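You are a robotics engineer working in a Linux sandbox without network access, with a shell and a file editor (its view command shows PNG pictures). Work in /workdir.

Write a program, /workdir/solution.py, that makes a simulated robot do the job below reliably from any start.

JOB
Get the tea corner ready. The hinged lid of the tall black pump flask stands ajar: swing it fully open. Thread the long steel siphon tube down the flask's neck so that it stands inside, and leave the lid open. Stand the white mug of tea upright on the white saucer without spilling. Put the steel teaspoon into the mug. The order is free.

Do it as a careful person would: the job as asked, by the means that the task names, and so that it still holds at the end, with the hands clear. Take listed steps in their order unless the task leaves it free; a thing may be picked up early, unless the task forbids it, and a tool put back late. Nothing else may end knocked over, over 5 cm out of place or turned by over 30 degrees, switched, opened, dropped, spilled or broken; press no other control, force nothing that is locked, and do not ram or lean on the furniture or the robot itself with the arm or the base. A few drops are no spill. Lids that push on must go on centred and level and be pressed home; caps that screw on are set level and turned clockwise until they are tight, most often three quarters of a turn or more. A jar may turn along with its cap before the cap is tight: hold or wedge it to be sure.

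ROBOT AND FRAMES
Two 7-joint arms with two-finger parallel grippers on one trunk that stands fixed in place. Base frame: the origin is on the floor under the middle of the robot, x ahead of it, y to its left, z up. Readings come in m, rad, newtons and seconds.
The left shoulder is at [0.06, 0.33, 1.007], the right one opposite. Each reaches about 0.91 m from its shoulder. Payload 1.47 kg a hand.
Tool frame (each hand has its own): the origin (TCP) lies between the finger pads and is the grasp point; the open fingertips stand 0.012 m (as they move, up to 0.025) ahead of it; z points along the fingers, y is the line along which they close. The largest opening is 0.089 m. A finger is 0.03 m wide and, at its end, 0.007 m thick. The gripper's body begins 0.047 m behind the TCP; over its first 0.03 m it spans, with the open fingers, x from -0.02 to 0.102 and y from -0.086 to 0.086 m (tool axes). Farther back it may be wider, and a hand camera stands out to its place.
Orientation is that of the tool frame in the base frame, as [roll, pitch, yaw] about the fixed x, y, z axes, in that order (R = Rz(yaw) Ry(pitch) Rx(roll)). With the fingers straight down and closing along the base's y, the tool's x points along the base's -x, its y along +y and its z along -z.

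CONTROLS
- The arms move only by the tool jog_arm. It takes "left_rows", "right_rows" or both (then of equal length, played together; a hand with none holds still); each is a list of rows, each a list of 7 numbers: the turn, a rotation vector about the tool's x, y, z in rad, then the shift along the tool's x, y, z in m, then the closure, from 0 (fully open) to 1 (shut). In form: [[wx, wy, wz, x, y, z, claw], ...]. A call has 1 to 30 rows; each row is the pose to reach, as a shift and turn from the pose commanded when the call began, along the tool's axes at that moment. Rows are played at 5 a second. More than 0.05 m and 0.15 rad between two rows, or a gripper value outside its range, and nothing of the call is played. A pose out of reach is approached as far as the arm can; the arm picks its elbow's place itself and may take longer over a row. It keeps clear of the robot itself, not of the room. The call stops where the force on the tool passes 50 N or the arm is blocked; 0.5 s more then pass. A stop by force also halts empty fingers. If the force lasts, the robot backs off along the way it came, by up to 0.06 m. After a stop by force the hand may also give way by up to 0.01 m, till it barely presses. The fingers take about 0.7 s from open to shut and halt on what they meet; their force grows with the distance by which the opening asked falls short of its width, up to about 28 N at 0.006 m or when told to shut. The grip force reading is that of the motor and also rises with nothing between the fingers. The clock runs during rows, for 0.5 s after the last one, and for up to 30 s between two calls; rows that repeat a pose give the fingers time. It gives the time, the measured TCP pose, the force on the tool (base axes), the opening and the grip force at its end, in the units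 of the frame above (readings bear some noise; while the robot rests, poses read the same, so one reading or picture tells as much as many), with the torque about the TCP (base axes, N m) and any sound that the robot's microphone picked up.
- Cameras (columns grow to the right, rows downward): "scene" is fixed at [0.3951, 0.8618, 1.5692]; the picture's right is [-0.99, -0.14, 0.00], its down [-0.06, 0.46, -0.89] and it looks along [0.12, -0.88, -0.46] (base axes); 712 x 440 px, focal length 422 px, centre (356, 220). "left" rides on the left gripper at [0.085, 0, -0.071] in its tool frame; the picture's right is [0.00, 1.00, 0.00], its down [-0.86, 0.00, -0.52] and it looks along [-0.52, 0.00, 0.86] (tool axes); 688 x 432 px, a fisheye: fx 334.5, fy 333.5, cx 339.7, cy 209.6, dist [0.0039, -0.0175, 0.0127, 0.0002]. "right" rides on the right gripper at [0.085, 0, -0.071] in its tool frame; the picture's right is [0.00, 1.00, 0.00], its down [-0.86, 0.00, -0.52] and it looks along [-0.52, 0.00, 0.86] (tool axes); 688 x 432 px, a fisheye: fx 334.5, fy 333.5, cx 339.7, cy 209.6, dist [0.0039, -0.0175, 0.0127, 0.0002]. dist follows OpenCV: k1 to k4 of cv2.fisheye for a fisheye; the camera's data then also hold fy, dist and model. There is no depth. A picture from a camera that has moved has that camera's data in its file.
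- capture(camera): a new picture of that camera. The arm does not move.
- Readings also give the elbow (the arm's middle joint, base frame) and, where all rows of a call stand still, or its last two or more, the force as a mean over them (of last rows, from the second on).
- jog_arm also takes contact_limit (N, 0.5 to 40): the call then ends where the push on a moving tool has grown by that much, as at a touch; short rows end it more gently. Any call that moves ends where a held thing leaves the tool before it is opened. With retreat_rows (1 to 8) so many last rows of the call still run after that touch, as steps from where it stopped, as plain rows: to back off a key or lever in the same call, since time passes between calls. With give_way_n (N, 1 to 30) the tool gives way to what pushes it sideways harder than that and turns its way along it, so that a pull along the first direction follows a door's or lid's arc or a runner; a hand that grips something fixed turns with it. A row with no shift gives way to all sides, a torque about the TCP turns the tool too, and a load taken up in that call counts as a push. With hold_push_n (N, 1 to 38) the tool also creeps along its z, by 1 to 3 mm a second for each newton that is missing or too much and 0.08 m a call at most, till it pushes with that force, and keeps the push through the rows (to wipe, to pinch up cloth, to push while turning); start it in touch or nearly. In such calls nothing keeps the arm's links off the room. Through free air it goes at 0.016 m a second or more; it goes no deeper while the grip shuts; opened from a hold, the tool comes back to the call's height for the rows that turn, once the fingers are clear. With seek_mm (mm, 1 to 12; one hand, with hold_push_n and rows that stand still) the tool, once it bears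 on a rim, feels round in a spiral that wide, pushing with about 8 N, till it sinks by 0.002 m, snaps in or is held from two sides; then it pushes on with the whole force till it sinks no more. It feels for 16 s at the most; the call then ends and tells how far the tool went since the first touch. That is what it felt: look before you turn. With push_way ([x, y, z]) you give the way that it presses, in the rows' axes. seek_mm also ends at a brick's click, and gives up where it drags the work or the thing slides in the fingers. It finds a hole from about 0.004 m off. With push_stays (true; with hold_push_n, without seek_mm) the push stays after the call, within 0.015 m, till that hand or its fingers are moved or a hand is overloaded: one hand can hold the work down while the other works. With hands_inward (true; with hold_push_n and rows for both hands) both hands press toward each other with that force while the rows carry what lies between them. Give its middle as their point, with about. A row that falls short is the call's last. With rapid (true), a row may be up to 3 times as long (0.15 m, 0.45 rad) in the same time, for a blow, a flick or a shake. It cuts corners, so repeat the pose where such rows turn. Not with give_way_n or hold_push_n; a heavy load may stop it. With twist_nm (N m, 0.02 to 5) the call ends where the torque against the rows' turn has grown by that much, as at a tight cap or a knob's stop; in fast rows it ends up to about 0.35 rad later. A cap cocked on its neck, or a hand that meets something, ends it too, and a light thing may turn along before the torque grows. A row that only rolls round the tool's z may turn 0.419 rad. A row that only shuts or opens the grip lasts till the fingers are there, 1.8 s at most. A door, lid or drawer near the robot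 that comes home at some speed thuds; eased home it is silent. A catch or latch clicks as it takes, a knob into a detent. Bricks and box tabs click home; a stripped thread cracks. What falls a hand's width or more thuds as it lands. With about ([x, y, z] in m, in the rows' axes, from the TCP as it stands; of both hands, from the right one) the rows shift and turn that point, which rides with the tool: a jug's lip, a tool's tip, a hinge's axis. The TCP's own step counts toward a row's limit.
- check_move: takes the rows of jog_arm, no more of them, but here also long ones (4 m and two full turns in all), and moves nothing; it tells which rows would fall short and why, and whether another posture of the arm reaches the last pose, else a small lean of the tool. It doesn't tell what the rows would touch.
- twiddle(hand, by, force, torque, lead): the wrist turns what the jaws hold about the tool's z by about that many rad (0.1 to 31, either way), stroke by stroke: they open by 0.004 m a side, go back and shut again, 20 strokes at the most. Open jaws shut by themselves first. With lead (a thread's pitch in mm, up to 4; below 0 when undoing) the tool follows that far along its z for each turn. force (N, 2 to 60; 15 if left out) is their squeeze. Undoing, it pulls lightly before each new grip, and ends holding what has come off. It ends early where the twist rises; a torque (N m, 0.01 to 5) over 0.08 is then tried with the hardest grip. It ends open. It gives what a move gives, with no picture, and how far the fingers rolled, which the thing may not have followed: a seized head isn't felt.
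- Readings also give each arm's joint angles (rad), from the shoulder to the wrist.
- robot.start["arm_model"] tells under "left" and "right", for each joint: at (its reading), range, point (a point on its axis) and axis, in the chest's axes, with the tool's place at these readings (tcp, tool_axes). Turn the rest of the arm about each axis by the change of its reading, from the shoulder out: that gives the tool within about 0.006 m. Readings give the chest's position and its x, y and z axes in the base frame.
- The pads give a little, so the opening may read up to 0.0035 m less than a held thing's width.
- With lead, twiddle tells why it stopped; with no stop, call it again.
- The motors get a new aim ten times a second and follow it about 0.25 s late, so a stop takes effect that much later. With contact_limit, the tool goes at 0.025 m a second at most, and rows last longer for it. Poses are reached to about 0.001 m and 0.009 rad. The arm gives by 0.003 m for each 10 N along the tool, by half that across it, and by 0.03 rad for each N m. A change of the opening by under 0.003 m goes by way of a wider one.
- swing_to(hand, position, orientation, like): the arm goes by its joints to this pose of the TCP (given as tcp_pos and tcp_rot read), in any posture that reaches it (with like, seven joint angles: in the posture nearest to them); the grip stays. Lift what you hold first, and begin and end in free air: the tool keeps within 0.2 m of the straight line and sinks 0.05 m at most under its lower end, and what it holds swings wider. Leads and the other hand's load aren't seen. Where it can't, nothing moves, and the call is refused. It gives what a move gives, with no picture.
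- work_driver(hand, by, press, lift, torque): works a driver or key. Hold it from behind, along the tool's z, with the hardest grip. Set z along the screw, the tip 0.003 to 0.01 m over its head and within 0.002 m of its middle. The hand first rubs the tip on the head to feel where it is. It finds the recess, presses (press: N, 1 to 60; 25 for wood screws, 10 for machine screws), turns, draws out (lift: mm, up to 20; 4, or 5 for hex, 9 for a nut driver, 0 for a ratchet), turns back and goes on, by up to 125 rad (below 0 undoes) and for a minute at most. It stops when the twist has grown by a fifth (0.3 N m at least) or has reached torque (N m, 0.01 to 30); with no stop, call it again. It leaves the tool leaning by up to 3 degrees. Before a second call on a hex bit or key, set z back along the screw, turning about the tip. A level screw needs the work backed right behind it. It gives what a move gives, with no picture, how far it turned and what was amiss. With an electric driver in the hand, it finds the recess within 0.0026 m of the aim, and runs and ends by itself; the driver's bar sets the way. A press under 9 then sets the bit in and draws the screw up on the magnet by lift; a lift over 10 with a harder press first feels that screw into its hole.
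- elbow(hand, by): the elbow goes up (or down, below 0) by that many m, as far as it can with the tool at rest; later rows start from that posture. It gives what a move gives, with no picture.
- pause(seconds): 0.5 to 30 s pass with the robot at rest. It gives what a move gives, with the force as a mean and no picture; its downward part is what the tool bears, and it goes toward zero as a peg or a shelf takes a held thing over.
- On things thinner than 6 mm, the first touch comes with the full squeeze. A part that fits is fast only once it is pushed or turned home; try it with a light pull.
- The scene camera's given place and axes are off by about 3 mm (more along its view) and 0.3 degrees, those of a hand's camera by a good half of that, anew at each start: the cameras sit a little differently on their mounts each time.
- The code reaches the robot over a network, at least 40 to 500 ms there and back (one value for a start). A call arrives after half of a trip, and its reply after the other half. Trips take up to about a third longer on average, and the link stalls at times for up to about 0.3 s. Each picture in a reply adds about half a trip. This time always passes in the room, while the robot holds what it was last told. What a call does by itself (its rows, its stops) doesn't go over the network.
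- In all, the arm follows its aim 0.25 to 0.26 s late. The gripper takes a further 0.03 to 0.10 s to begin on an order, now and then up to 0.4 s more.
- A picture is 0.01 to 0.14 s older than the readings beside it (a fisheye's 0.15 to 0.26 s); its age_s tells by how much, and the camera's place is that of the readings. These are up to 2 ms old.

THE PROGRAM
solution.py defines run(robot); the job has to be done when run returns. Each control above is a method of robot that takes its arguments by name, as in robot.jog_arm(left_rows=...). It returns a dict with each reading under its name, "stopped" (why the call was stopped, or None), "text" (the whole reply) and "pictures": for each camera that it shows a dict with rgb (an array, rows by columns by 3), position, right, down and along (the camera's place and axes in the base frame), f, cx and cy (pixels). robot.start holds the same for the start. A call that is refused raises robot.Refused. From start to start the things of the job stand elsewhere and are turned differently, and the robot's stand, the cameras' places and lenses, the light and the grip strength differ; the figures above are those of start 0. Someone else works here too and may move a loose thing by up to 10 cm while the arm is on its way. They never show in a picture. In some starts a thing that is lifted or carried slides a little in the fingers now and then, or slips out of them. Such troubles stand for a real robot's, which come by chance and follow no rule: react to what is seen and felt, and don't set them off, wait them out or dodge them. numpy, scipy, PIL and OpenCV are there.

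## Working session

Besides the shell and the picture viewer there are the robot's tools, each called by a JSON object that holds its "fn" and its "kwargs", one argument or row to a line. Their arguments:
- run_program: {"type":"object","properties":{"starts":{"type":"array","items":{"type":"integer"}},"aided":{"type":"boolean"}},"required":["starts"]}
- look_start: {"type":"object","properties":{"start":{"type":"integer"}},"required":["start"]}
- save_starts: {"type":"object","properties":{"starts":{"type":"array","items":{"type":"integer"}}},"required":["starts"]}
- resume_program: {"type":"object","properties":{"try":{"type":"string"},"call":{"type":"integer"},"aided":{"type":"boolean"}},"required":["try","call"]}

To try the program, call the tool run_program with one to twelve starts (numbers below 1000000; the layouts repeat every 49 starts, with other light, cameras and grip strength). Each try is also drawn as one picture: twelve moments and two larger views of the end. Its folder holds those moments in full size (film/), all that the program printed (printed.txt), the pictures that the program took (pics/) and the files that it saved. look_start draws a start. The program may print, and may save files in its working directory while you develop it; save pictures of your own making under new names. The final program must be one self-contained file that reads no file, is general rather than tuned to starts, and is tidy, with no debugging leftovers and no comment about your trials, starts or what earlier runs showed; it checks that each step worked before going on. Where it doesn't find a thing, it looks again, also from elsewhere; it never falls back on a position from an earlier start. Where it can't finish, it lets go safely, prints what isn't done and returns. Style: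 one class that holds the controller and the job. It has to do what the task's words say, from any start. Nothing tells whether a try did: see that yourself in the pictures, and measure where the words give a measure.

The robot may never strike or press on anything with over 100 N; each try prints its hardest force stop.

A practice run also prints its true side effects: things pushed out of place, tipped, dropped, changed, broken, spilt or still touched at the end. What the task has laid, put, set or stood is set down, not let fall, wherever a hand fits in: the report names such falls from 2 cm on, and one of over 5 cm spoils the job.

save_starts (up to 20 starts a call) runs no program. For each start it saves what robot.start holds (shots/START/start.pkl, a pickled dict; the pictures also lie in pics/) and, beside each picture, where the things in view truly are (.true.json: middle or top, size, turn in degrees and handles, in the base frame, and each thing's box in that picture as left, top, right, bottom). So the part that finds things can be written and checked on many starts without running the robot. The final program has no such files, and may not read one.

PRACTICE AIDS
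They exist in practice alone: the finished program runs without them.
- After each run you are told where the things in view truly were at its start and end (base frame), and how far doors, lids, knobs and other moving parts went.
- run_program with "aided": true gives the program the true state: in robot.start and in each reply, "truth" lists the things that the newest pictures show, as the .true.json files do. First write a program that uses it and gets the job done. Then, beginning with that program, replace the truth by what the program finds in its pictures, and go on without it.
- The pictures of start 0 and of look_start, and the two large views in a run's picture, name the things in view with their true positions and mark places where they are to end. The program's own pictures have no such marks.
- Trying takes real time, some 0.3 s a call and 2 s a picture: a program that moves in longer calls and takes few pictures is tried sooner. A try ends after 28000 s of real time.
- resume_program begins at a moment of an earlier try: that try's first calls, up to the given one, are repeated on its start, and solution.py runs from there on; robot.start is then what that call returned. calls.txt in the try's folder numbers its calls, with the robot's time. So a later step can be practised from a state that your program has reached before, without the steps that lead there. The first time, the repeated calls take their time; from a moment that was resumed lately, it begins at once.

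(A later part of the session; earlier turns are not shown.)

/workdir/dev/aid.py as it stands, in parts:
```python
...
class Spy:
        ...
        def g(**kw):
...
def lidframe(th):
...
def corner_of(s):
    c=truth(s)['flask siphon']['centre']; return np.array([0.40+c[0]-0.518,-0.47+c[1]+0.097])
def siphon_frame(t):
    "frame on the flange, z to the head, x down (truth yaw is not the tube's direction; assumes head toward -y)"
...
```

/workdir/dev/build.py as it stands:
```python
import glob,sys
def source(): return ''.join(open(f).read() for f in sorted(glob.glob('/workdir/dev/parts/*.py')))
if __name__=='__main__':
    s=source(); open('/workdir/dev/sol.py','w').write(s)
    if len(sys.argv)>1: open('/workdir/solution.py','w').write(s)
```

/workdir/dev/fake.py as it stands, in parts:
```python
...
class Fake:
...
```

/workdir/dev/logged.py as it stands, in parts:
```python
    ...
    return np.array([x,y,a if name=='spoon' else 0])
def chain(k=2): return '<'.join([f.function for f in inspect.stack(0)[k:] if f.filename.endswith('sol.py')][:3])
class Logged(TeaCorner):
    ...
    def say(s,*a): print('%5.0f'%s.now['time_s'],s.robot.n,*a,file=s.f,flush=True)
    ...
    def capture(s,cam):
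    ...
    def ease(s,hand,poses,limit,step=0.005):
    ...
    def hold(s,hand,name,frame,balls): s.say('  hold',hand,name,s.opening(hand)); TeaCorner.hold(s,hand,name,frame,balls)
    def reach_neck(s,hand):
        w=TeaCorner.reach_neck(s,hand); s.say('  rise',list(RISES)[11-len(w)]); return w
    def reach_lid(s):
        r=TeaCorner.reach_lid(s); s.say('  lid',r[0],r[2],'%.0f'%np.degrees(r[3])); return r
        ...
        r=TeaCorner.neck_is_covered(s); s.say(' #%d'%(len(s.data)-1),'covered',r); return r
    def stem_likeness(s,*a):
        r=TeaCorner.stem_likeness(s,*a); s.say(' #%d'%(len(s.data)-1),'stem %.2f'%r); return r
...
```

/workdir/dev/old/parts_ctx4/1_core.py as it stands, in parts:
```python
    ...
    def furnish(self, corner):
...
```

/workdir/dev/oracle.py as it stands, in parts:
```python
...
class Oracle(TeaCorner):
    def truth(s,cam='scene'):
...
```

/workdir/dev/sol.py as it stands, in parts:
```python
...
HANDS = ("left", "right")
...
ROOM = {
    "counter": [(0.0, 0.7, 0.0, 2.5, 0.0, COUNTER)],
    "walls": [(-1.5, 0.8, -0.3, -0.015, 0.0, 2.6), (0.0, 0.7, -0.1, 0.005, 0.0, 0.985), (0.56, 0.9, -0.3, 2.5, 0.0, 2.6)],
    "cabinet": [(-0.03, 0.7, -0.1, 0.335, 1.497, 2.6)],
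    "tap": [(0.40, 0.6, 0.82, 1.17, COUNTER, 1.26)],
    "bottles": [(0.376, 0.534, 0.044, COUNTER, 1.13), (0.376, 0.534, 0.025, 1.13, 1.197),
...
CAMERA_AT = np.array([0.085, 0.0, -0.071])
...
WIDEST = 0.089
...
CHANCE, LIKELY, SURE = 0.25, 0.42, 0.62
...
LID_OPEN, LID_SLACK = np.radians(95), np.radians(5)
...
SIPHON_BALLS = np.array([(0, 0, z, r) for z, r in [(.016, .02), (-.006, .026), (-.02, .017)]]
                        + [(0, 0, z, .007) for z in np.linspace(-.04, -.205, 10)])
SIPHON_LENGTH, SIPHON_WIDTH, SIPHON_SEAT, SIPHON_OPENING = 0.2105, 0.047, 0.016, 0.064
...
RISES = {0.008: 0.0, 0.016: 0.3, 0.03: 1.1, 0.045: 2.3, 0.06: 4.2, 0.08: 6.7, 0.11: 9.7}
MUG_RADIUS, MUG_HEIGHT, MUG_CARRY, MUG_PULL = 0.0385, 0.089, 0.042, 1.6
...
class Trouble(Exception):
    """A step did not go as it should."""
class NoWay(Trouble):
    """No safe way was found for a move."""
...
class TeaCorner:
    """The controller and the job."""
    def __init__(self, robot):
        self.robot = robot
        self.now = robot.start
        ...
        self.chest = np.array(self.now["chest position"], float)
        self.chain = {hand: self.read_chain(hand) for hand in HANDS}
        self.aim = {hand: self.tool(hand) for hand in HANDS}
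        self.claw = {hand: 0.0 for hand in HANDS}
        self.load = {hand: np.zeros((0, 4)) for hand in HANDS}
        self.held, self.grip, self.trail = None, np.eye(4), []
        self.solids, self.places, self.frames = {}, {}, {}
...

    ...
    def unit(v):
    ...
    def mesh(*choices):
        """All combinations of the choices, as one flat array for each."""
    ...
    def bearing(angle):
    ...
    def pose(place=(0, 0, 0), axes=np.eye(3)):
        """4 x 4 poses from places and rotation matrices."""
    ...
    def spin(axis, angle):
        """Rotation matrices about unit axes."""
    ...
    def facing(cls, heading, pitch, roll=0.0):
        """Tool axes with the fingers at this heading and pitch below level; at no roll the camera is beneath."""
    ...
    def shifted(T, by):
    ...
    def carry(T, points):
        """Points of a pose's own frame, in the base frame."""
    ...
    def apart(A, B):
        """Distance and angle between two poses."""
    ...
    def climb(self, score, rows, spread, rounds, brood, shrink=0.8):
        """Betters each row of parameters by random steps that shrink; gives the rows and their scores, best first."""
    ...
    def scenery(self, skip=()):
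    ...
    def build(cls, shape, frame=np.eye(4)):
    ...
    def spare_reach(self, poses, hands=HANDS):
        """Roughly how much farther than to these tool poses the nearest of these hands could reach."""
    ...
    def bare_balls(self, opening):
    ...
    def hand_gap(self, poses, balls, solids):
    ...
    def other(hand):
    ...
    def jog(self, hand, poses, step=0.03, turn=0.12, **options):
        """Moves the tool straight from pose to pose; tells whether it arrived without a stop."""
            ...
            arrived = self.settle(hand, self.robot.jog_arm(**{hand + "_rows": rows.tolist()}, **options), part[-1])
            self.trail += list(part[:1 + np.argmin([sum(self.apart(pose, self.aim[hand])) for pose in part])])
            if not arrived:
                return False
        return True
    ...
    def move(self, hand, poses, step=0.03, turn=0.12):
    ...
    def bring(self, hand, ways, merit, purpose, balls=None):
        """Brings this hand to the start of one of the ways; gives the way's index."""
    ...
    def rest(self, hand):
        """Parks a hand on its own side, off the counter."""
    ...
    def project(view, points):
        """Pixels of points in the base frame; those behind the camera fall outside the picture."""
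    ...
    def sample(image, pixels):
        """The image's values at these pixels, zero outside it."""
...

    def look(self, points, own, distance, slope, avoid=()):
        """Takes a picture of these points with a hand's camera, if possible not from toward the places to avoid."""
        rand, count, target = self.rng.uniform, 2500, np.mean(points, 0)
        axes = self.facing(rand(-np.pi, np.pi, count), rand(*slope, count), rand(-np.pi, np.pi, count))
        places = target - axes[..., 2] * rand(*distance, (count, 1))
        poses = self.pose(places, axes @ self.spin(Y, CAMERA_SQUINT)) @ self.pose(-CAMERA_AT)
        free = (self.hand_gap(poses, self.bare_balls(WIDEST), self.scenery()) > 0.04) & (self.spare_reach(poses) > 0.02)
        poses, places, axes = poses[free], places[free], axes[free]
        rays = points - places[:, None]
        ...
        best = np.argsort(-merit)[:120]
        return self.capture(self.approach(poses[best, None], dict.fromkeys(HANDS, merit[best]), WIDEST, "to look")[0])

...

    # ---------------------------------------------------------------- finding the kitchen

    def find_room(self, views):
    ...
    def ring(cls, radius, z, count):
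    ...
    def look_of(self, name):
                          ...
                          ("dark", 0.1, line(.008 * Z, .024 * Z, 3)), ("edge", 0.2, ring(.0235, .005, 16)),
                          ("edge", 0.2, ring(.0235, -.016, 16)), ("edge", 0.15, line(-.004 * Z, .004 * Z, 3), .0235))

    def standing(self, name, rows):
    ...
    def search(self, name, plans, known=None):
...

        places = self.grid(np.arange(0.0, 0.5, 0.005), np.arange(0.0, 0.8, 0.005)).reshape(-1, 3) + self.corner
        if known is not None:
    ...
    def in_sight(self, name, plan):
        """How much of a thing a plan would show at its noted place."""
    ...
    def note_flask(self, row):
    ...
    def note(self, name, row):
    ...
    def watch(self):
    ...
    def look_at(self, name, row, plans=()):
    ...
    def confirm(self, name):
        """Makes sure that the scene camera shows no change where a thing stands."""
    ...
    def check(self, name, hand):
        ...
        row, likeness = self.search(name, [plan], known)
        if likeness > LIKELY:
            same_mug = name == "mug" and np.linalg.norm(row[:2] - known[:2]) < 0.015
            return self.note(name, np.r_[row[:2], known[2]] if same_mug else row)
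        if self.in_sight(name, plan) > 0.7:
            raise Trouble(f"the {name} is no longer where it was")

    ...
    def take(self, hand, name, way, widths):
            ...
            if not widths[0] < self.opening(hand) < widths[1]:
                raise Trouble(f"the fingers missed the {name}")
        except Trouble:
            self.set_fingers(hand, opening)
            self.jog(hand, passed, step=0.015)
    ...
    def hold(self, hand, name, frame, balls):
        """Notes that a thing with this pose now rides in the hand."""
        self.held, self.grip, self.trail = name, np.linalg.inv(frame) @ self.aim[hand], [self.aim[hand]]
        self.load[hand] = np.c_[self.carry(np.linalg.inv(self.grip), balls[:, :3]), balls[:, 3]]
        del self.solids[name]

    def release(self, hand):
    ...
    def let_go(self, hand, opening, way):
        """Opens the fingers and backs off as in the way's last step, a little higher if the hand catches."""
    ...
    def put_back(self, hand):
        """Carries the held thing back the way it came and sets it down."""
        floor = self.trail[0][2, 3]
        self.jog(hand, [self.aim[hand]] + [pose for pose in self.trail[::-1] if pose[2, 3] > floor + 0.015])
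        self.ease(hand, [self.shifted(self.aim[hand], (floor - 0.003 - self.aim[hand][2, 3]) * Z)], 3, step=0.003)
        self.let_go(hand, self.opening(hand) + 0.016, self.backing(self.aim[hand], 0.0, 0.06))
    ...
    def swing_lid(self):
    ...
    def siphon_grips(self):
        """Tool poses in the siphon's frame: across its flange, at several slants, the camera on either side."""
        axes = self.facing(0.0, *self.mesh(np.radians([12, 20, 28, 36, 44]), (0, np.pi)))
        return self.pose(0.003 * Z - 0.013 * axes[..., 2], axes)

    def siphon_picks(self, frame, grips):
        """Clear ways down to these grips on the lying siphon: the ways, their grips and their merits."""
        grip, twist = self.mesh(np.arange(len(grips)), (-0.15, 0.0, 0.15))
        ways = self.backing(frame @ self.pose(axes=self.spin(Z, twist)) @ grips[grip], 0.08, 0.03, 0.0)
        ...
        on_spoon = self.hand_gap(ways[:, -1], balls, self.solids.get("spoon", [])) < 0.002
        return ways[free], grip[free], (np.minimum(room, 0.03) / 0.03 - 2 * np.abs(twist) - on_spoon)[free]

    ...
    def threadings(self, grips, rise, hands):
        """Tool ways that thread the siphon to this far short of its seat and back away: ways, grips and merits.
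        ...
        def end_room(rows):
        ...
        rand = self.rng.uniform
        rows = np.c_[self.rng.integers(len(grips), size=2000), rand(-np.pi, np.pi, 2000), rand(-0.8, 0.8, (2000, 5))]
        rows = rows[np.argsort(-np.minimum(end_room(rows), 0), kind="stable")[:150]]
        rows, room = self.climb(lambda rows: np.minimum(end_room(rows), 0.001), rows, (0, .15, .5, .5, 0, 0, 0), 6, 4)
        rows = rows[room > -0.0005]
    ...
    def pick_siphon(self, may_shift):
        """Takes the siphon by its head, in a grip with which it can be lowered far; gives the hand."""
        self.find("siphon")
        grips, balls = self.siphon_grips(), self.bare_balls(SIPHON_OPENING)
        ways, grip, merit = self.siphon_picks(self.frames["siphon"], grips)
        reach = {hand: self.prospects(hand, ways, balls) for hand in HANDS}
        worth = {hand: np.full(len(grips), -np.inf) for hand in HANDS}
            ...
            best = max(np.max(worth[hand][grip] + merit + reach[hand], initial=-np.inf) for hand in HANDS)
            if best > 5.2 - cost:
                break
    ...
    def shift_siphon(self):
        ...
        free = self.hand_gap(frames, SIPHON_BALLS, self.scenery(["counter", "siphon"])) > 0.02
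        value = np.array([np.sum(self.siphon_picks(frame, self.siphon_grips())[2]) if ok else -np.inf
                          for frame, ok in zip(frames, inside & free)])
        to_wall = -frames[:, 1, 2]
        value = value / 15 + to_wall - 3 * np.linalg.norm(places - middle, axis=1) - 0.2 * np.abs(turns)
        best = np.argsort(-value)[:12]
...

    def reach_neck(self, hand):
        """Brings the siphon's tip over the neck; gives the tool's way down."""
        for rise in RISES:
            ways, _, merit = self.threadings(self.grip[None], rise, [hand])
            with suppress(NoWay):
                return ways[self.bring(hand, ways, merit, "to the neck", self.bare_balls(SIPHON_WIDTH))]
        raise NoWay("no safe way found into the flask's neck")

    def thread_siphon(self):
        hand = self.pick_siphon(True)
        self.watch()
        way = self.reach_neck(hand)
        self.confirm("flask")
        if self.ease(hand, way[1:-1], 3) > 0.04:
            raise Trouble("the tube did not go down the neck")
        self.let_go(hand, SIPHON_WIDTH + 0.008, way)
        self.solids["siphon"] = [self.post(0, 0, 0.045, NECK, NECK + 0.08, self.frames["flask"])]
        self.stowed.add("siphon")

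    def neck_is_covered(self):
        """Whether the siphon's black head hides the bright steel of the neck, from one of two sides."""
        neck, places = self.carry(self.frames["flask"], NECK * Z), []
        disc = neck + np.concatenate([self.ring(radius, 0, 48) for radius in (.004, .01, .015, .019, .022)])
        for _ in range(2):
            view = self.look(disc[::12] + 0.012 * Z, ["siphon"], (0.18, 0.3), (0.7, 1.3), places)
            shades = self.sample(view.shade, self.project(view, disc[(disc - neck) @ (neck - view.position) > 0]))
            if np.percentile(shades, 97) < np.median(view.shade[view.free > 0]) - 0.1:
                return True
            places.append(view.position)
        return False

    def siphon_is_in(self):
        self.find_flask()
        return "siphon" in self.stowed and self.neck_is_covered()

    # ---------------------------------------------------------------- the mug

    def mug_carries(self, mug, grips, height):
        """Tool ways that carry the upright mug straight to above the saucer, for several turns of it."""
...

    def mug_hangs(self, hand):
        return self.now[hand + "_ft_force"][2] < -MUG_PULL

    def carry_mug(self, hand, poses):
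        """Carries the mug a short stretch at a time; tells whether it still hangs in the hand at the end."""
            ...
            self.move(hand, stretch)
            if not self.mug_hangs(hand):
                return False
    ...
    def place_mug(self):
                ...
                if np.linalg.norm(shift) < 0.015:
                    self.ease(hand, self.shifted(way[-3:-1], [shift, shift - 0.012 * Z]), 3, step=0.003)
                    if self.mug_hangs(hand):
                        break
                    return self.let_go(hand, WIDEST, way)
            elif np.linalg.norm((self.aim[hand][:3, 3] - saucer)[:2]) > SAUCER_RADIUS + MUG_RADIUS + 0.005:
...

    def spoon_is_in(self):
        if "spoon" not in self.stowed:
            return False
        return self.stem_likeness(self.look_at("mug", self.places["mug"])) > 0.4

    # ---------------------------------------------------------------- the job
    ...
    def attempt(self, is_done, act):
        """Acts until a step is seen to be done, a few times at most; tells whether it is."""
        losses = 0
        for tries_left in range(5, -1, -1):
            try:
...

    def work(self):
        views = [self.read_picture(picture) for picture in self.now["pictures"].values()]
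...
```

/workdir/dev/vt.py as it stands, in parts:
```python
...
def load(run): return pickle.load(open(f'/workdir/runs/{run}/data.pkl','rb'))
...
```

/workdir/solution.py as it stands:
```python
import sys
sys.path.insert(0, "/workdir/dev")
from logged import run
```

```bash
cd /workdir; cat > dev/ed.py <<'E'
"tiny editor for the parts"
import glob
def _find(a):
    hits=[f for f in glob.glob('/workdir/dev/parts/*.py') if a in open(f).read()]
    assert len(hits)==1 and open(hits[0]).read().count(a)==1,(a,hits)
    return hits[0],open(hits[0]).read()
def rep(a,b):
    f,s=_find(a); open(f,'w').write(s.replace(a,b))
def cut(a,b,new):
    f,s=_find(a); i=s.index(a); j=s.index(b,i) if b else len(s); open(f,'w').write(s[:i]+new+s[j:])
E
cat > /tmp/e1.py <<'E'
from ed import *
rep('''                    self.ease(hand, self.shifted(way[-3:-1], [shift, shift - 0.012 * Z]), 3, step=0.003)
                    if self.mug_hangs(hand):
                        break
''','''                    if self.ease(hand, self.shifted(way[-3:-1], [shift, shift - 0.012 * Z]), 3, step=0.003) < 0.001:
                        break
''')
cut('    def mug_hangs','    def carry_mug','')
rep('            if not self.mug_hangs(hand):','            if self.now[hand + "_ft_force"][2] > -MUG_PULL:')
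rep('''        """Notes that a thing with this pose now rides in the hand."""
        self.held, self.grip, self.trail = name, np.linalg.inv(frame) @ self.aim[hand], [self.aim[hand]]
        self.load[hand] = np.c_[self.carry(np.linalg.inv(self.grip), balls[:, :3]), balls[:, 3]]
        del self.solids[name]
''','''        """Notes that a thing with this pose now rides in the hand, midway between the fingers."""
        inside = np.linalg.inv(self.aim[hand]) @ frame
        inside[1, 3] = 0
        self.held, self.grip = name, np.linalg.inv(inside)
        self.load[hand] = np.c_[self.carry(inside, balls[:, :3]), balls[:, 3]]
        self.solids.pop(name, None)
''')
rep('''                raise Trouble(f"the fingers missed the {name}")
''','''                raise Trouble(f"the fingers missed the {name}")
            self.trail = [self.aim[hand]]
''')
rep('''        self.jog(hand, [self.aim[hand]] + [pose for pose in self.trail[::-1] if pose[2, 3] > floor + 0.015])
''','''        self.jog(hand, [self.aim[hand]] + [pose for pose in self.trail[::-1] if pose[2, 3] > floor + 0.015])
''')
# look with a chosen hand
rep('''    def look(self, points, own, distance, slope, avoid=()):
        """Takes a picture of these points with a hand's camera, if possible not from toward the places to avoid."""
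        rand, count, target = self.rng.uniform, 2500, np.mean(points, 0)
''','''    def look(self, points, own, distance, slope, avoid=()):
        """Takes a picture of these points with an empty hand's camera, if possible not from toward the places to avoid."""
        rand, count, target = self.rng.uniform, 2500, np.mean(points, 0)
        hands = [hand for hand in HANDS if not len(self.load[hand])]
''')
rep('''        free = (self.hand_gap(poses, self.bare_balls(WIDEST), self.scenery()) > 0.04) & (self.spare_reach(poses) > 0.02)
''','''        free = self.hand_gap(poses, self.bare_balls(WIDEST), self.scenery()) > 0.04
        free &= self.spare_reach(poses, hands) > 0.02
''')
rep('dict.fromkeys(HANDS, merit[best]), WIDEST, "to look")','dict.fromkeys(hands, merit[best]), WIDEST, "to look")')
rep('''                 for hand in HANDS}
        for hand in sorted(HANDS, key=worth.get, reverse=True):
            if np.isfinite(worth[hand]):
                self.rest(self.other(hand))
''','''                 for hand in merits}
        for hand in sorted(worth, key=worth.get, reverse=True):
            if np.isfinite(worth[hand]):
                if not self.held:
                    self.rest(self.other(hand))
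''')
rep('''    # ---------------------------------------------------------------- finding the kitchen
''','''    def rod_match(self, view, points, radius):
        """How well the view shows both edges of a rod along each row of points: 1 at best, 0 by chance."""
        side = radius * self.unit(np.cross(points[:, -1:] - points[:, :1], points - view.position))
        pixels = self.project(view, np.stack([points - side, points + side]))
        slope = self.sample(view.slope, pixels)
        power, across = (slope ** 2).sum(-1), (slope * self.unit(pixels[1] - pixels[0])).sum(-1) ** 2
        return ((2 * across - power) / (power + 0.015 ** 2)).min(0).mean(-1)

    # ---------------------------------------------------------------- finding the kitchen
''')
rep('''        """Tool poses in the siphon's frame: across its flange, at several slants, the camera on either side."""
        axes = self.facing(0.0, *self.mesh(np.radians([12, 20, 28, 36, 44]), (0, np.pi)))
        return self.pose(0.003 * Z - 0.013 * axes[..., 2], axes)
''','''        """Tool poses in the siphon's frame, across its flange at several slants and depths, and their merits."""
        slant, roll, short = self.mesh(np.radians([12, 20, 28, 36, 44]), (0, np.pi), (0.004, 0.011))
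        axes = self.facing(0.0, slant, roll)
        return self.pose(0.001 * Z - short[:, None] * axes[..., 2], axes), 100 * (0.011 - short)
''')
rep('''    def siphon_picks(self, frame, grips):
        """Clear ways down to these grips on the lying siphon: the ways, their grips and their merits."""
''','''    def siphon_picks(self, frame):
        """Clear ways down to the grips on the lying siphon: the ways, their grips and their merits."""
        grips, merit = self.siphon_grips()
''')
rep('(np.minimum(room, 0.03) / 0.03 - 2 * np.abs(twist) - on_spoon)[free]','(merit[grip] + np.minimum(room, 0.03) / 0.03 - 2 * np.abs(twist) - on_spoon)[free]')
rep('''        grips, balls = self.siphon_grips(), self.bare_balls(SIPHON_OPENING)
        ways, grip, merit = self.siphon_picks(self.frames["siphon"], grips)
''','''        grips, balls = self.siphon_grips()[0], self.bare_balls(SIPHON_OPENING)
        ways, grip, merit = self.siphon_picks(self.frames["siphon"])
''')
rep('self.siphon_picks(frame, self.siphon_grips())[2]','self.siphon_picks(frame)[2]')
rep('value = value / 15 +','value = value / 40 +')
rep('''        rows = np.c_[self.rng.integers(len(grips), size=2000), rand(-np.pi, np.pi, 2000), rand(-0.8, 0.8, (2000, 5))]
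        rows = rows[np.argsort(-np.minimum(end_room(rows), 0), kind="stable")[:150]]
''','''        rows = np.c_[self.rng.integers(len(grips), size=3000), rand(-np.pi, np.pi, 3000), rand(-0.8, 0.8, (3000, 5))]
        rows = rows[np.argsort(-np.minimum(end_room(rows), 0), kind="stable")[:150 + 5 * len(grips)]]
''')
rep('if best > 5.2 - cost:','if best > 5.7 - cost:')
cut('    def reach_neck','        self.let_go(hand, SIPHON_WIDTH','''    def reach_neck(self, hand):
        """Brings the siphon's tip over the neck; gives the tool's way down."""
        for rise in RISES:
            ways, _, merit = self.threadings(self.grip[None], rise, [hand])
            merit -= [0.5 * self.apart(self.aim[hand], way[0])[1] for way in ways]
            with suppress(NoWay):
                return ways[self.bring(hand, ways, merit, "to the neck", self.bare_balls(SIPHON_WIDTH))]
        raise NoWay("no safe way found into the flask's neck")

    def siphon_has_slid(self, hand):
        """Looks from the side, with the other hand, at how the siphon sits in the fingers, and notes a change."""
        tool, inside, tube = self.aim[hand], np.linalg.inv(self.grip), np.linspace(-0.04 * Z, -0.205 * Z, 24)
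        points, across = self.carry(tool @ inside, tube), np.cross(Y, inside[:3, 2])
        view = self.look(points, [], (0.27, 0.5), (-0.2, 0.6), points.mean(0) + np.outer((-1, 1), tool[:3, :3] @ across))
        self.rest(self.other(hand))
        slide, turn = self.mesh(np.linspace(-0.014, 0.014, 29), np.linspace(-0.5, 0.5, 201))
        frames = tool @ self.pose(slide[:, None] * across, self.spin(Y, turn)) @ inside
        likeness = self.rod_match(view, self.carry(frames, tube), 0.004) - 5 * np.abs(slide) - 0.3 * np.abs(turn)
        best = np.argmax(likeness)
        self.gauged = slide[best], turn[best], likeness[best], self.carry(frames[best], -0.092 * Z)
        if likeness[best] < 0.15 or np.linalg.norm(self.carry(frames[best], tube[-1]) - points[-1]) < 0.007:
            return False
        self.hold(hand, "siphon", frames[best], SIPHON_BALLS)
        return True

    def thread_siphon(self):
        hand = self.pick_siphon(True)
        self.watch()
        way = self.reach_neck(hand)
        with suppress(NoWay):
            for _ in range(3):
                if not self.siphon_has_slid(hand):
                    break
                way = self.reach_neck(hand)
        self.confirm("flask")
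        if self.ease(hand, way[1:-1], 3) > 0.06:
            raise Trouble("the tube did not go down the neck")
''')
cut('    def stem_likeness','    def spoon_is_in','''    def stem_likeness(self, view):
        """How like a spoon's handle, leaning out over the mug's rim, the view looks at best."""
        stem = np.linspace(-.03 * Z, .045 * Z, 24)

        def score(rows):
            heading, lean, skew = rows[:, 0], np.clip(rows[:, 1], .15, .65), np.clip(rows[:, 2], -.5, .5)
            rim = self.frames["mug"][:3, 3] + self.bearing(heading) * 0.032 + MUG_HEIGHT * Z
            points = self.carry(self.pose(rim, self.spin(Z, heading + skew) @ self.spin(Y, lean)), stem)
            return np.maximum(self.rod_match(view, points, 0.001), self.rod_match(view, points, 0.003))

        rows = np.array(self.mesh(np.arange(120) * np.pi / 60, (.25, .35, .45, .55), (-.3, 0, .3))).T
        return self.climb(score, rows[np.argsort(-score(rows))[:20]], (.04, .06, .15), 8, 10)[1][0]

''')
rep('''        return self.stem_likeness(self.look_at("mug", self.places["mug"])) > 0.4
''','''        top = self.carry(self.frames["mug"], self.ring(0.055, 0.12, 8))
        return self.stem_likeness(self.look(top, ["mug", "spoon"], (0.2, 0.27), (1.1, np.pi / 2))) > 0.2
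''')
rep('''        if likeness > LIKELY:
            same_mug = name == "mug" and np.linalg.norm(row[:2] - known[:2]) < 0.015
            return self.note(name, np.r_[row[:2], known[2]] if same_mug else row)
        if self.in_sight(name, plan) > 0.7:
''','''        near = np.linalg.norm(row[:2] - known[:2]) < 0.012
        if likeness > SURE:
            return self.note(name, np.r_[row[:2], known[2]] if near and name == "mug" else row)
        if not (near and likeness > CHANCE) and self.in_sight(name, plan) > 0.5:
''')
rep('''("edge", 0.15, line(-.004 * Z, .004 * Z, 3), .0235))
''','''("edge", 0.15, line(-.004 * Z, .004 * Z, 3), .0235),
                          ("edge", -0.25, line(-.216 * Z, -.245 * Z, 5), .004), ("edge", -0.2, tube[::2], .011),
                          ("edge", -0.15, line(.04 * Z, .07 * Z, 5), .004))
''')
rep('np.arange(0.0, 0.8, 0.005)','np.arange(0.0, 0.76, 0.005)')
cut('        losses = 0\n','    def work','''        troubles = []
        for tries_left in range(6, -1, -1):
            try:
                if is_done():
                    return True
                if tries_left:
                    act()
            except (Trouble, self.robot.Refused) as trouble:
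                print(f"Trouble: {trouble}.")
                for hand in HANDS:
                    if len(self.load[hand]):
                        with suppress(Trouble):
                            self.put_back(hand)
                troubles.append(type(trouble))
                if troubles.count(Lost) == 2 or troubles.count(NoWay) == 3:
                    break
        return False

''')
E
dev/py /tmp/e1.py; python3 - <<'E'
p='/workdir/dev/logged.py'
s=open(p).read()
s=s.replace("    def reach_lid(s):","""    def siphon_has_slid(s,hand):
        s.capture('scene'); r=TeaCorner.siphon_has_slid(s,hand); g=s.gauged
        s.say(' #%d'%(len(s.data)-1),'slid',r,'%.1fmm %.1fdeg like %.2f'%(g[0]*1000,np.degrees(g[1]),g[2]),np.round(1000*(g[3]-s.th['flask siphon']['centre'])) if s.th else ''); return r
    def reach_lid(s):""").replace("list(RISES)[11-len(w)]","list(RISES)[11-len(w)],'grip',np.round(s.grip[[2,0],[2,3]],3)")
s=s.replace("s.capture('scene'); r=TeaCorner.siphon_has_slid","r=TeaCorner.siphon_has_slid")
open(p,'w').write(s)
E
python3 dev/build.py; cat /tmp/t1.py; cat /tmp/par.sh
```

```text
import sys; sys.path.insert(0,'/workdir/dev')
from fake import *
import io,contextlib
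class O(TeaCorner):
    def check_flask(s,h): pass
    def check_siphon(s,h): pass
    def find_siphon(s): pass
    def take(s,h,way,w,n): s.move(h,way); s.set_fingers(h,w[0]+0.004); s.notes.append(n+':'+h[0])
for s in [int(a) for a in sys.argv[1:]] or range(49):
    f=Fake(s); c=O(f); c.notes=[]; c.furnish(corner_of(s)); th=truth(s); know(c,th); t0=time.time(); line='%2d %4d '%(s,np.degrees(lidframe(th)[2]))
    try:
        c.swing_lid()
        if c.lid<LID_OPEN: line+='2x '; c.note_flask(*lidframe(th),c.lid); c.swing_lid()
        line+='lid %s %d %.0fs '%(f.trail[-1][0][0],f.rows,time.time()-t0)
    except Trouble as e: line+=str(e)
    know(c,th,LID_OPEN); t0=time.time(); o=io.StringIO()
    try:
        with contextlib.redirect_stdout(o): c.thread_siphon()
    except Trouble as e: line+=str(e)
    print(line,c.notes,o.getvalue().split('\n')[0],f.rows,'%.0fs'%(time.time()-t0),flush=True)
export OMP_NUM_THREADS=1 OPENBLAS_NUM_THREADS=1
f=$1; shift
if [ $# -eq 0 ]; then set -- $(seq 0 48); fi
a=();b=();k=0; for s in "$@"; do if [ $((k%2)) -eq 0 ]; then a+=($s); else b+=($s); fi; k=$((k+1)); done
python3 $f "${a[@]}" > /tmp/o1 2>&1 &
if [ ${#b[@]} -gt 0 ]; then python3 $f "${b[@]}" > /tmp/o2 2>&1; else : > /tmp/o2; fi
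wait
cat /tmp/o1 /tmp/o2 | sort -n -s | cut -c1-200
```

```bash
cd /workdir; cat > /tmp/e2.py <<'E'
from ed import *
rep('''            self.trail += list(part[:1 + np.argmin([sum(self.apart(pose, self.aim[hand])) for pose in part])])
''','''            if len(self.load[hand]):
                self.trail += list(part[:1 + np.argmin([sum(self.apart(pose, self.aim[hand])) for pose in part])])
''')
rep('''        view = self.look(points, [], (0.27, 0.5), (-0.2, 0.6), points.mean(0) + np.outer((-1, 1), tool[:3, :3] @ across))
''','''        edgewise = points.mean(0) + np.outer((-1, 1), tool[:3, :3] @ across)
        try:
            view = self.look(points, [], (0.27, 0.5), (-0.2, 0.6), edgewise)
        except NoWay:
            return False
''')
rep('''        with suppress(NoWay):
            for _ in range(3):
                if not self.siphon_has_slid(hand):
                    break
                way = self.reach_neck(hand)
''','''        for _ in range(3):
            if not self.siphon_has_slid(hand):
                break
            way = self.reach_neck(hand)
''')
E
dev/py /tmp/e2.py; python3 dev/build.py; python3 - <<'E'
p='/workdir/dev/aid.py'
s=open(p).read()
s=s[:s.index('def siphon_frame')]+'''def furnish(c,n):
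    c.corner=np.r_[corner_of(n),0]; c.solids={k:c.build(v,c.pose(c.corner)) for k,v in ROOM.items() if k!='unseen'}
NAME={'mug':'mug','saucer':'saucer','spoon':'teaspoon','siphon':'flask siphon'}
def wrap(a): return (a+np.pi)%(2*np.pi)-np.pi
def true_row(name,th):
    t=th[NAME[name]]; a=np.radians(t['yaw']); x,y=t['centre'][:2]
    if name=='mug': return np.array([x-0.0195*np.cos(a),y-0.0195*np.sin(a),a])
    if name=='siphon': return np.array([x-0.002,y-0.0905,-np.pi/2-0.018])
    return np.array([x,y,a if name=='spoon' else 0])
def know(c,th,lid=None):
    c.note_flask(np.r_[lidframe(th),np.radians(th['far flask lid']['now']) if lid is None else lid])
    for k in ('saucer','mug','siphon','spoon'):
        if NAME[k] in th: c.note(k,true_row(k,th))
'''
open(p,'w').write(s)
p='/workdir/dev/logged.py'
s=open(p).read()
s=s[:s.index("NAME={")]+s[s.index("def chain"):]
s=s.replace("r=TeaCorner.siphon_has_slid(s,hand); g=s.gauged","s.gauged=0,0,-9,np.zeros(3); r=TeaCorner.siphon_has_slid(s,hand); g=s.gauged")
open(p,'w').write(s)
E
cat > /tmp/t1.py <<'E'
import sys; sys.path.insert(0,'/workdir/dev')
from fake import *
class O(TeaCorner):
    def confirm(s,h): pass
    def find(s,n): pass
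    def watch(s): pass
    def capture(s,h):
        T=s.tool(h); return SimpleNamespace(position=s.carry(T,CAMERA_AT))
    def take(s,h,n,way,w): s.move(h,way); s.claw[h]=1-(w[0]+0.008)/WIDEST; s.jog(h,[s.aim[h]]); s.trail=[s.aim[h]]; s.notes.append(n[:3]+':'+h[0])
    def reach_neck(s,h):
        r0=s.robot.rows; w=TeaCorner.reach_neck(s,h); s.notes.append('rise %.3f short %.3f rows %d'%(list(RISES)[11-len(w)],-np.linalg.inv(s.grip)[2,3]*-1,s.robot.rows-r0)); return w
    def rod_match(s,v,P,r):
        h=[h for h in HANDS if len(s.load[h])][0]; d=P.mean((0,1))-v.position; s.notes.append('view %.2f %.2f'%(abs(s.unit(d)@s.aim[h][:3,1]),np.linalg.norm(d))); return np.zeros(len(P))
for s in [int(a) for a in sys.argv[1:]] or range(49):
    f=Fake(s); c=O(f); c.notes=[]; furnish(c,s); th=truth(s); know(c,th); t0=time.time(); line='%2d %4d '%(s,np.degrees(lidframe(th)[2]))
    try:
        c.swing_lid()
        if c.lid<LID_OPEN: line+='2x '; c.swing_lid()
        line+='lid %s '%(f.trail[-1][0][0])
    except Trouble as e: line+=str(e)
    know(c,th,LID_OPEN); t0=time.time()
    try: c.thread_siphon()
    except Trouble as e: line+=str(e)
    print(line,*c.notes,'%.0fs'%(time.time()-t0),flush=True)
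E
time bash /tmp/par.sh /tmp/t1.py
```

```text
 0   81 lid r  sip:r sip:r rise 0.016 short 0.004 rows 38 view 0.57 0.43 20s
 1  -91 lid r  sip:r rise 0.016 short 0.004 rows 68 view 0.94 0.50 7s
 2   24 lid r  sip:r rise 0.045 short 0.004 rows 41 view 0.05 0.47 9s
 3  -70 lid r  sip:r rise 0.045 short 0.004 rows 63 view 0.51 0.29 10s
 4   41 lid r  sip:r rise 0.045 short 0.004 rows 54 view 0.65 0.44 10s
 5    3 lid l  sip:l rise 0.045 short 0.004 rows 42 view 0.59 0.29 12s
 6   42 lid l  sip:l rise 0.045 short 0.004 rows 63 view 0.58 0.28 13s
 7  -77 lid r  sip:r rise 0.045 short 0.004 rows 58 view 0.85 0.47 9s
 8  -78 lid r  sip:r rise 0.030 short 0.011 rows 64 view 0.97 0.48 26s
 9 -167 lid r  sip:r rise 0.008 short 0.005 rows 37 view 0.46 0.47 7s
10  -53 lid r  sip:r rise 0.045 short 0.004 rows 76 view 0.76 0.32 10s
11 -103 lid r  sip:r rise 0.016 short 0.005 rows 62 view 0.85 0.47 9s
12   86 lid r  sip:r rise 0.008 short 0.012 rows 48 view 0.56 0.40 11s
13 -148 lid r  sip:r rise 0.016 short 0.005 rows 38 view 0.17 0.48 9s
14  -59 lid r  fla:r sip:r rise 0.045 short 0.005 rows 38 view 0.29 0.49 10s
15 -102 lid r  sip:r rise 0.008 short 0.005 rows 67 view 0.65 0.44 8s
16  145 lid r  sip:r rise 0.016 short 0.005 rows 34 view 0.78 0.40 7s
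17  174 lid r  sip:r rise 0.016 short 0.005 rows 41 view 0.31 0.47 7s
18   71 lid l  sip:l rise 0.030 short 0.004 rows 34 view 0.83 0.27 12s
19  -62 lid r  sip:r rise 0.045 short 0.004 rows 50 view 0.80 0.50 7s
20 -112 lid r  sip:r rise 0.008 short 0.005 rows 52 view 0.40 0.43 5s
21   -5 lid r  fla:r sip:r rise 0.060 short 0.011 rows 51 view 0.18 0.40 10s
22  163 lid r  sip:r rise 0.008 short 0.005 rows 47 view 0.80 0.41 6s
23   10 lid l  sip:r rise 0.045 short 0.011 rows 48 view 0.18 0.45 11s
24 -103 lid r  sip:r rise 0.008 short 0.005 rows 37 view 0.63 0.44 5s
25   88 lid r  sip:r rise 0.008 short 0.005 rows 38 view 0.66 0.33 11s
26  124 lid r  sip:r rise 0.008 short 0.005 rows 42 view 0.81 0.45 5s
27   47 lid r  sip:r rise 0.045 short 0.004 rows 46 view 0.45 0.40 6s
28  -49 lid r  sip:r rise 0.045 short 0.005 rows 26 view 0.90 0.34 6s
29   53 lid r  sip:r rise 0.030 short 0.004 rows 43 view 0.72 0.36 7s
30  -40 lid r  sip:r rise 0.045 short 0.005 rows 40 view 0.53 0.37 5s
31  -63 lid r  sip:r rise 0.045 short 0.004 rows 59 view 0.79 0.42 8s
32  -85 lid r  sip:r rise 0.016 short 0.005 rows 54 view 0.95 0.49 7s
33 -174 lid l  sip:r rise 0.008 short 0.005 rows 49 view 0.88 0.36 5s
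34   38 lid r  sip:r rise 0.045 short 0.004 rows 38 view 0.47 0.44 5s
35 -143 lid r  sip:r rise 0.008 short 0.005 rows 37 view 0.42 0.47 4s
36   44 lid r  sip:r rise 0.045 short 0.004 rows 40 view 0.74 0.39 5s
37    6 lid r  fla:r sip:l rise 0.060 short 0.004 rows 61 view 0.15 0.37 8s
38   95 lid r  sip:r rise 0.016 short 0.005 rows 33 view 0.80 0.39 6s
39   75 lid r  sip:r rise 0.016 short 0.004 rows 48 view 0.63 0.49 5s
40  -79 lid r  sip:r rise 0.008 short 0.005 rows 58 view 0.83 0.34 5s
41 -119 lid r  sip:r rise 0.016 short 0.005 rows 37 view 0.56 0.48 4s
42   92 lid r  sip:r rise 0.008 short 0.005 rows 40 view 0.62 0.35 4s
43  137 lid r  sip:r rise 0.008 short 0.005 rows 41 view 0.89 0.47 5s
44  -11 lid r  fla:r sip:l rise 0.060 short 0.004 rows 59 view 0.23 0.39 9s
45  -81 lid r  sip:r rise 0.008 short 0.005 rows 53 view 0.63 0.44 5s
46  118 lid r  sip:r rise 0.008 short 0.005 rows 41 view 0.85 0.48 4s
47  166 lid r  sip:r rise 0.008 short 0.005 rows 43 view 0.84 0.42 5s
48   10 2x lid r  fla:r sip:r rise 0.045 short 0.011 rows 48 view 0.19 0.49 5s
real	4m32.224s
user	7m49.095s
sys	0m19.793s
```

```bash
cd /workdir; cat > /tmp/e3.py <<'E'
from ed import *
rep('view = self.look(points, [], (0.27, 0.5), (-0.2, 0.6), edgewise)','view = self.look(points, [], (0.27, 0.65), (-0.2, 0.5), [*edgewise] * 2)')
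rep('rand, count, target = self.rng.uniform, 2500,','rand, count, target = self.rng.uniform, 4000,')
E
dev/py /tmp/e3.py; python3 dev/build.py;  bash /tmp/par.sh /tmp/t1.py 2 13 14 17 21 23 37 44 48 35 | cut -c1-100
```

```text
 2   24 lid r  sip:r rise 0.045 short 0.004 rows 41 view 0.20 0.61 5s
13 -148 lid r  sip:r rise 0.016 short 0.005 rows 38 view 0.17 0.59 4s
14  -59 lid r  fla:r sip:r rise 0.045 short 0.005 rows 38 view 0.25 0.49 6s
17  174 lid r  sip:r rise 0.016 short 0.005 rows 41 view 0.09 0.61 5s
21   -5 lid r  fla:r sip:r rise 0.060 short 0.011 rows 51 view 0.03 0.51 6s
23   10 lid l  sip:r rise 0.045 short 0.011 rows 48 view 0.13 0.57 6s
35 -143 lid r  sip:r rise 0.008 short 0.005 rows 37 view 0.25 0.55 3s
37    6 lid r  fla:r sip:l rise 0.060 short 0.004 rows 61 view 0.54 0.49 6s
44  -11 lid r  fla:r sip:l rise 0.060 short 0.004 rows 59 view 0.33 0.37 7s
48   10 2x lid r  fla:r sip:r rise 0.045 short 0.011 rows 48 view 0.01 0.62 5s
```

{"fn": "run_program", "kwargs": {
  "starts": [7,205,67,146,2,44],
  "aided": true
}}

```text
start 7: the program ran to its end; ended at 372 s after 154 calls; force stops 0; side effects: none; picture: runs/016_start7/film.png
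truly, at the start (base frame, m): far flask lid middle [0.695, -0.236, 1.243], turned to 34.3 degrees (shut 0.0, open 95.0); flask siphon middle [0.518, -0.097, 0.915], turned 148.0 degrees; mug middle [0.699, 0.225, 0.945], turned -116.0 degrees; saucer middle [0.529, 0.211, 0.911], turned 96.0 degrees; teaspoon middle [0.659, -0.036, 0.907], turned 100.0 degrees; far flask pump middle [0.69, -0.21, 1.251], slid to -0.0 (shut 0.0, open 0.022); pump flask middle [0.7, -0.257, 1.046], turned 12.0 degrees
truly, at the end (base frame, m): far flask lid middle [0.677, -0.151, 1.263], turned to 95.0 degrees (shut 0.0, open 95.0); flask siphon middle [0.617, -0.227, 0.915], turned 4.0 degrees; mug middle [0.518, 0.197, 0.952], turned -116.0 degrees; saucer middle [0.529, 0.211, 0.911], turned 96.0 degrees; teaspoon middle [0.529, 0.195, 0.975], turned 82.0 degrees
truly, parts that move: far flask lid turns from 0 (shut) to 95 (open) degrees: 34.3 at the start, 34.3 to 95 on the way, 95 at the end; far flask pump slides from 0 (shut) to 22 (open) mm: -0 at the start, -0 to -0 on the way, -0 at the end; soap bottle flip cap turns from 0 (shut) to 160 (open) degrees: 152 at the start, 152 to 152 on the way, 152 at the end; tap spout turns from 0 (shut) to 115 (open) degrees: 0 at the start, 0 to 0 on the way, 0 at the end; tap lever turns from 0 (shut) to 45 (open) degrees: -0 at the start, -0 to -0 on the way, -0 at the end; far window handle turns from 0 (shut) to 90 (open) degrees: 0 at the start, 0 to 0 on the way, 0 at the end
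Trouble: the siphon slipped out of the fingers.
Trouble: no safe way found to the siphon.
Trouble: no safe way found to the siphon.
Trouble: no safe way found to the siphon.
Trouble: the spoon slipped out of the fingers.
Trouble: the left hand did not get where it was sent (stopped in row 1 (left hand): the held thing left the tool; the commanded pose is now the measured one).
Not done: the siphon is not seen in the flask.

start 205: the program ran to its end; ended at 374 s after 137 calls; force stops 0; side effects: none; picture: runs/016_start205/film.png
truly, at the start (base frame, m): far flask lid middle [0.617, -0.612, 1.243], turned to 34.3 degrees (shut 0.0, open 95.0); flask siphon middle [0.318, -0.447, 0.915], turned 148.0 degrees; flask top [0.609, -0.614, 0.949], turned -78.0 degrees; mug middle [0.5, -0.141, 0.945], turned 90.0 degrees; saucer middle [0.305, -0.136, 0.911], turned -119.0 degrees; teaspoon middle [0.477, -0.417, 0.907], turned -161.0 degrees; tap spout middle [0.651, 0.196, 1.162], turned to 0.0 degrees (shut 0.0, open 115.0)
truly, at the end (base frame, m): far flask lid middle [0.701, -0.594, 1.263], turned to 95.0 degrees (shut 0.0, open 95.0); flask siphon middle [0.607, -0.614, 1.074], turned -176.0 degrees; mug middle [0.304, -0.122, 0.952], turned 90.0 degrees; saucer middle [0.305, -0.136, 0.911], turned -119.0 degrees; teaspoon middle [0.3, -0.122, 0.974], turned -82.0 degrees
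truly, parts that move: far flask lid turns from 0 (shut) to 95 (open) degrees: 34.3 at the start, 34.3 to 95 on the way, 95 at the end; tap spout turns from 0 (shut) to 115 (open) degrees: 0 at the start, 0 to 0 on the way, 0 at the end; soap bottle flip cap turns from 0 (shut) to 160 (open) degrees: 152 at the start, 152 to 152 on the way, 152 at the end; tap lever turns from 0 (shut) to 45 (open) degrees: -0 at the start, -0 to -0 on the way, -0 at the end; far flask pump slides from 0 (shut) to 22 (open) mm: -0 at the start, -0 to -0 on the way, -0 at the end; far window handle turns from 0 (shut) to 90 (open) degrees: 0 at the start, 0 to 0 on the way, 0 at the end
Trouble: no safe way found to look.
The tea corner is ready.

start 67: the program ran to its end; ended at 491 s after 200 calls; force stops 0; side effects: none; picture: runs/016_start67/film.png
truly, at the start (base frame, m): far flask lid middle [0.602, -0.169, 1.243], turned to 34.3 degrees (shut 0.0, open 95.0); flask siphon middle [0.418, -0.097, 0.915], turned 148.0 degrees; mug middle [0.6, 0.209, 0.945], turned 90.0 degrees; saucer middle [0.407, 0.204, 0.911], turned -81.0 degrees; teaspoon middle [0.533, 0.092, 0.907], turned 89.0 degrees; pump flask middle [0.609, -0.148, 1.046], turned 162.0 degrees; bottle cap middle [0.676, 0.064, 1.187], turned -140.0 degrees
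truly, at the end (base frame, m): far flask lid middle [0.575, -0.251, 1.263], turned to 95.0 degrees (shut 0.0, open 95.0); flask siphon middle [0.611, -0.16, 1.074], turned 102.0 degrees; mug middle [0.406, 0.227, 0.952], turned 94.0 degrees; saucer middle [0.407, 0.204, 0.911], turned -81.0 degrees; teaspoon middle [0.402, 0.222, 0.973], turned -51.0 degrees
truly, parts that move: far flask lid turns from 0 (shut) to 95 (open) degrees: 34.3 at the start, 34.3 to 95 on the way, 95 at the end; soap bottle flip cap turns from 0 (shut) to 160 (open) degrees: 152 at the start, 152 to 152 on the way, 152 at the end; tap spout turns from 0 (shut) to 115 (open) degrees: 0 at the start, 0 to 0 on the way, 0 at the end; far flask pump slides from 0 (shut) to 22 (open) mm: -0 at the start, -0 to -0 on the way, -0 at the end; far window handle turns from 0 (shut) to 90 (open) degrees: 0 at the start, 0 to 0 on the way, 0 at the end; tap lever turns from 0 (shut) to 45 (open) degrees: -0 at the start, -0 to -0 on the way, -0 at the end
Trouble: the siphon slipped out of the fingers.
Trouble: the spoon slipped out of the fingers.
The tea corner is ready.

start 146: the program ran to its end; ended at 364 s after 135 calls; force stops 0; side effects: none; picture: runs/016_start146/film.png
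truly, at the start (base frame, m): far flask lid middle [0.71, -0.267, 1.243], turned to 34.3 degrees (shut 0.0, open 95.0); flask siphon middle [0.418, -0.147, 0.915], turned 148.0 degrees; mug middle [0.6, 0.159, 0.945], turned 90.0 degrees; saucer middle [0.456, 0.183, 0.911], turned 178.0 degrees; teaspoon middle [0.506, -0.086, 0.907], turned -86.0 degrees; far flask pump middle [0.684, -0.272, 1.251], slid to -0.0 (shut 0.0, open 0.022); pump flask middle [0.731, -0.263, 1.046], turned 101.0 degrees
truly, at the end (base frame, m): far flask lid middle [0.625, -0.283, 1.263], turned to 95.0 degrees (shut 0.0, open 95.0); flask siphon middle [0.721, -0.266, 1.074], turned 31.0 degrees; mug middle [0.457, 0.209, 0.952], turned 90.0 degrees; saucer middle [0.456, 0.183, 0.911], turned 178.0 degrees; far flask pump middle [0.605, -0.287, 1.243], slid to -0.0 (shut 0.0, open 0.022)
truly, parts that move: far flask lid turns from 0 (shut) to 95 (open) degrees: 34.3 at the start, 33.9 to 95 on the way, 95 at the end; far flask pump slides from 0 (shut) to 22 (open) mm: -0 at the start, -0 to -0 on the way, -0 at the end; soap bottle flip cap turns from 0 (shut) to 160 (open) degrees: 152 at the start, 152 to 152 on the way, 152 at the end; tap spout turns from 0 (shut) to 115 (open) degrees: 0 at the start, 0 to 0 on the way, 0 at the end; far window handle turns from 0 (shut) to 90 (open) degrees: 0 at the start, 0 to 0 on the way, 0 at the end; tap lever turns from 0 (shut) to 45 (open) degrees: -0 at the start, -0 to -0 on the way, -0 at the end; wall cupboard door turns from 0 (shut) to 78 (open) degrees: 0 at the start, 0 to 0 on the way, 0 at the end
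The tea corner is ready.

start 2: the program ran to its end; ended at 304 s after 134 calls; force stops 0; side effects: none; picture: runs/016_start2/film.png
truly, at the start (base frame, m): far flask lid middle [0.754, -0.278, 1.243], turned to 34.3 degrees (shut 0.0, open 95.0); flask siphon middle [0.518, -0.097, 0.915], turned 148.0 degrees; flask top [0.761, -0.275, 0.949], turned 115.0 degrees; mug middle [0.682, 0.228, 0.945], turned -165.0 degrees; saucer middle [0.507, 0.206, 0.911], turned 78.0 degrees; teaspoon middle [0.59, 0.07, 0.907], turned 0.0 degrees; far flask pump middle [0.729, -0.29, 1.251], slid to -0.0 (shut 0.0, open 0.022)
truly, at the end (base frame, m): far flask lid middle [0.675, -0.316, 1.263], turned to 95.0 degrees (shut 0.0, open 95.0); flask siphon middle [0.755, -0.271, 1.074], turned 128.0 degrees; mug middle [0.487, 0.204, 0.952], turned -170.0 degrees; saucer middle [0.507, 0.206, 0.911], turned 78.0 degrees; teaspoon middle [0.52, 0.191, 0.977], turned 155.0 degrees
truly, parts that move: far flask lid turns from 0 (shut) to 95 (open) degrees: 34.3 at the start, 33.8 to 95 on the way, 95 at the end; far flask pump slides from 0 (shut) to 22 (open) mm: -0 at the start, -0 to -0 on the way, -0 at the end; soap bottle flip cap turns from 0 (shut) to 160 (open) degrees: 152 at the start, 152 to 152 on the way, 152 at the end; far window handle turns from 0 (shut) to 90 (open) degrees: 0 at the start, 0 to 0 on the way, 0 at the end; tap lever turns from 0 (shut) to 45 (open) degrees: -0 at the start, -0 to -0 on the way, -0 at the end; tap spout turns from 0 (shut) to 115 (open) degrees: 0 at the start, 0 to 0 on the way, 0 at the end
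The tea corner is ready.

start 44: the program ran to its end; ended at 327 s after 142 calls; force stops 0; side effects: none; picture: runs/016_start44/film.png
truly, at the start (base frame, m): far flask lid middle [0.62, -0.253, 1.243], turned to 34.3 degrees (shut 0.0, open 95.0); flask siphon middle [0.468, -0.097, 0.915], turned 148.0 degrees; mug middle [0.646, 0.234, 0.945], turned -91.0 degrees; saucer middle [0.441, 0.206, 0.911], turned -124.0 degrees; teaspoon middle [0.375, 0.007, 0.907], turned 81.0 degrees; far flask pump middle [0.594, -0.248, 1.251], slid to -0.0 (shut 0.0, open 0.022); pump flask middle [0.641, -0.258, 1.046], turned 78.0 degrees
truly, at the end (base frame, m): far flask lid middle [0.534, -0.236, 1.263], turned to 95.0 degrees (shut 0.0, open 95.0); flask siphon middle [0.627, -0.257, 1.074], turned -45.0 degrees; flask top [0.627, -0.255, 0.949], turned 78.0 degrees; mug middle [0.438, 0.193, 0.952], turned -92.0 degrees; saucer middle [0.441, 0.206, 0.911], turned -124.0 degrees; teaspoon middle [0.458, 0.218, 0.975], turned -172.0 degrees; far flask pump middle [0.514, -0.231, 1.243], slid to -0.0 (shut 0.0, open 0.022); pump flask middle [0.64, -0.257, 1.046], turned 78.0 degrees
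truly, parts that move: far flask lid turns from 0 (shut) to 95 (open) degrees: 34.3 at the start, 34 to 95 on the way, 95 at the end; far flask pump slides from 0 (shut) to 22 (open) mm: -0 at the start, -0 to -0 on the way, -0 at the end; soap bottle flip cap turns from 0 (shut) to 160 (open) degrees: 152 at the start, 152 to 152 on the way, 152 at the end; tap spout turns from 0 (shut) to 115 (open) degrees: 0 at the start, 0 to 0 on the way, 0 at the end; tap lever turns from 0 (shut) to 45 (open) degrees: -0 at the start, -0 to -0 on the way, -0 at the end; far window handle turns from 0 (shut) to 90 (open) degrees: 0 at the start, 0 to 0 on the way, 0 at the end
The tea corner is ready.
```

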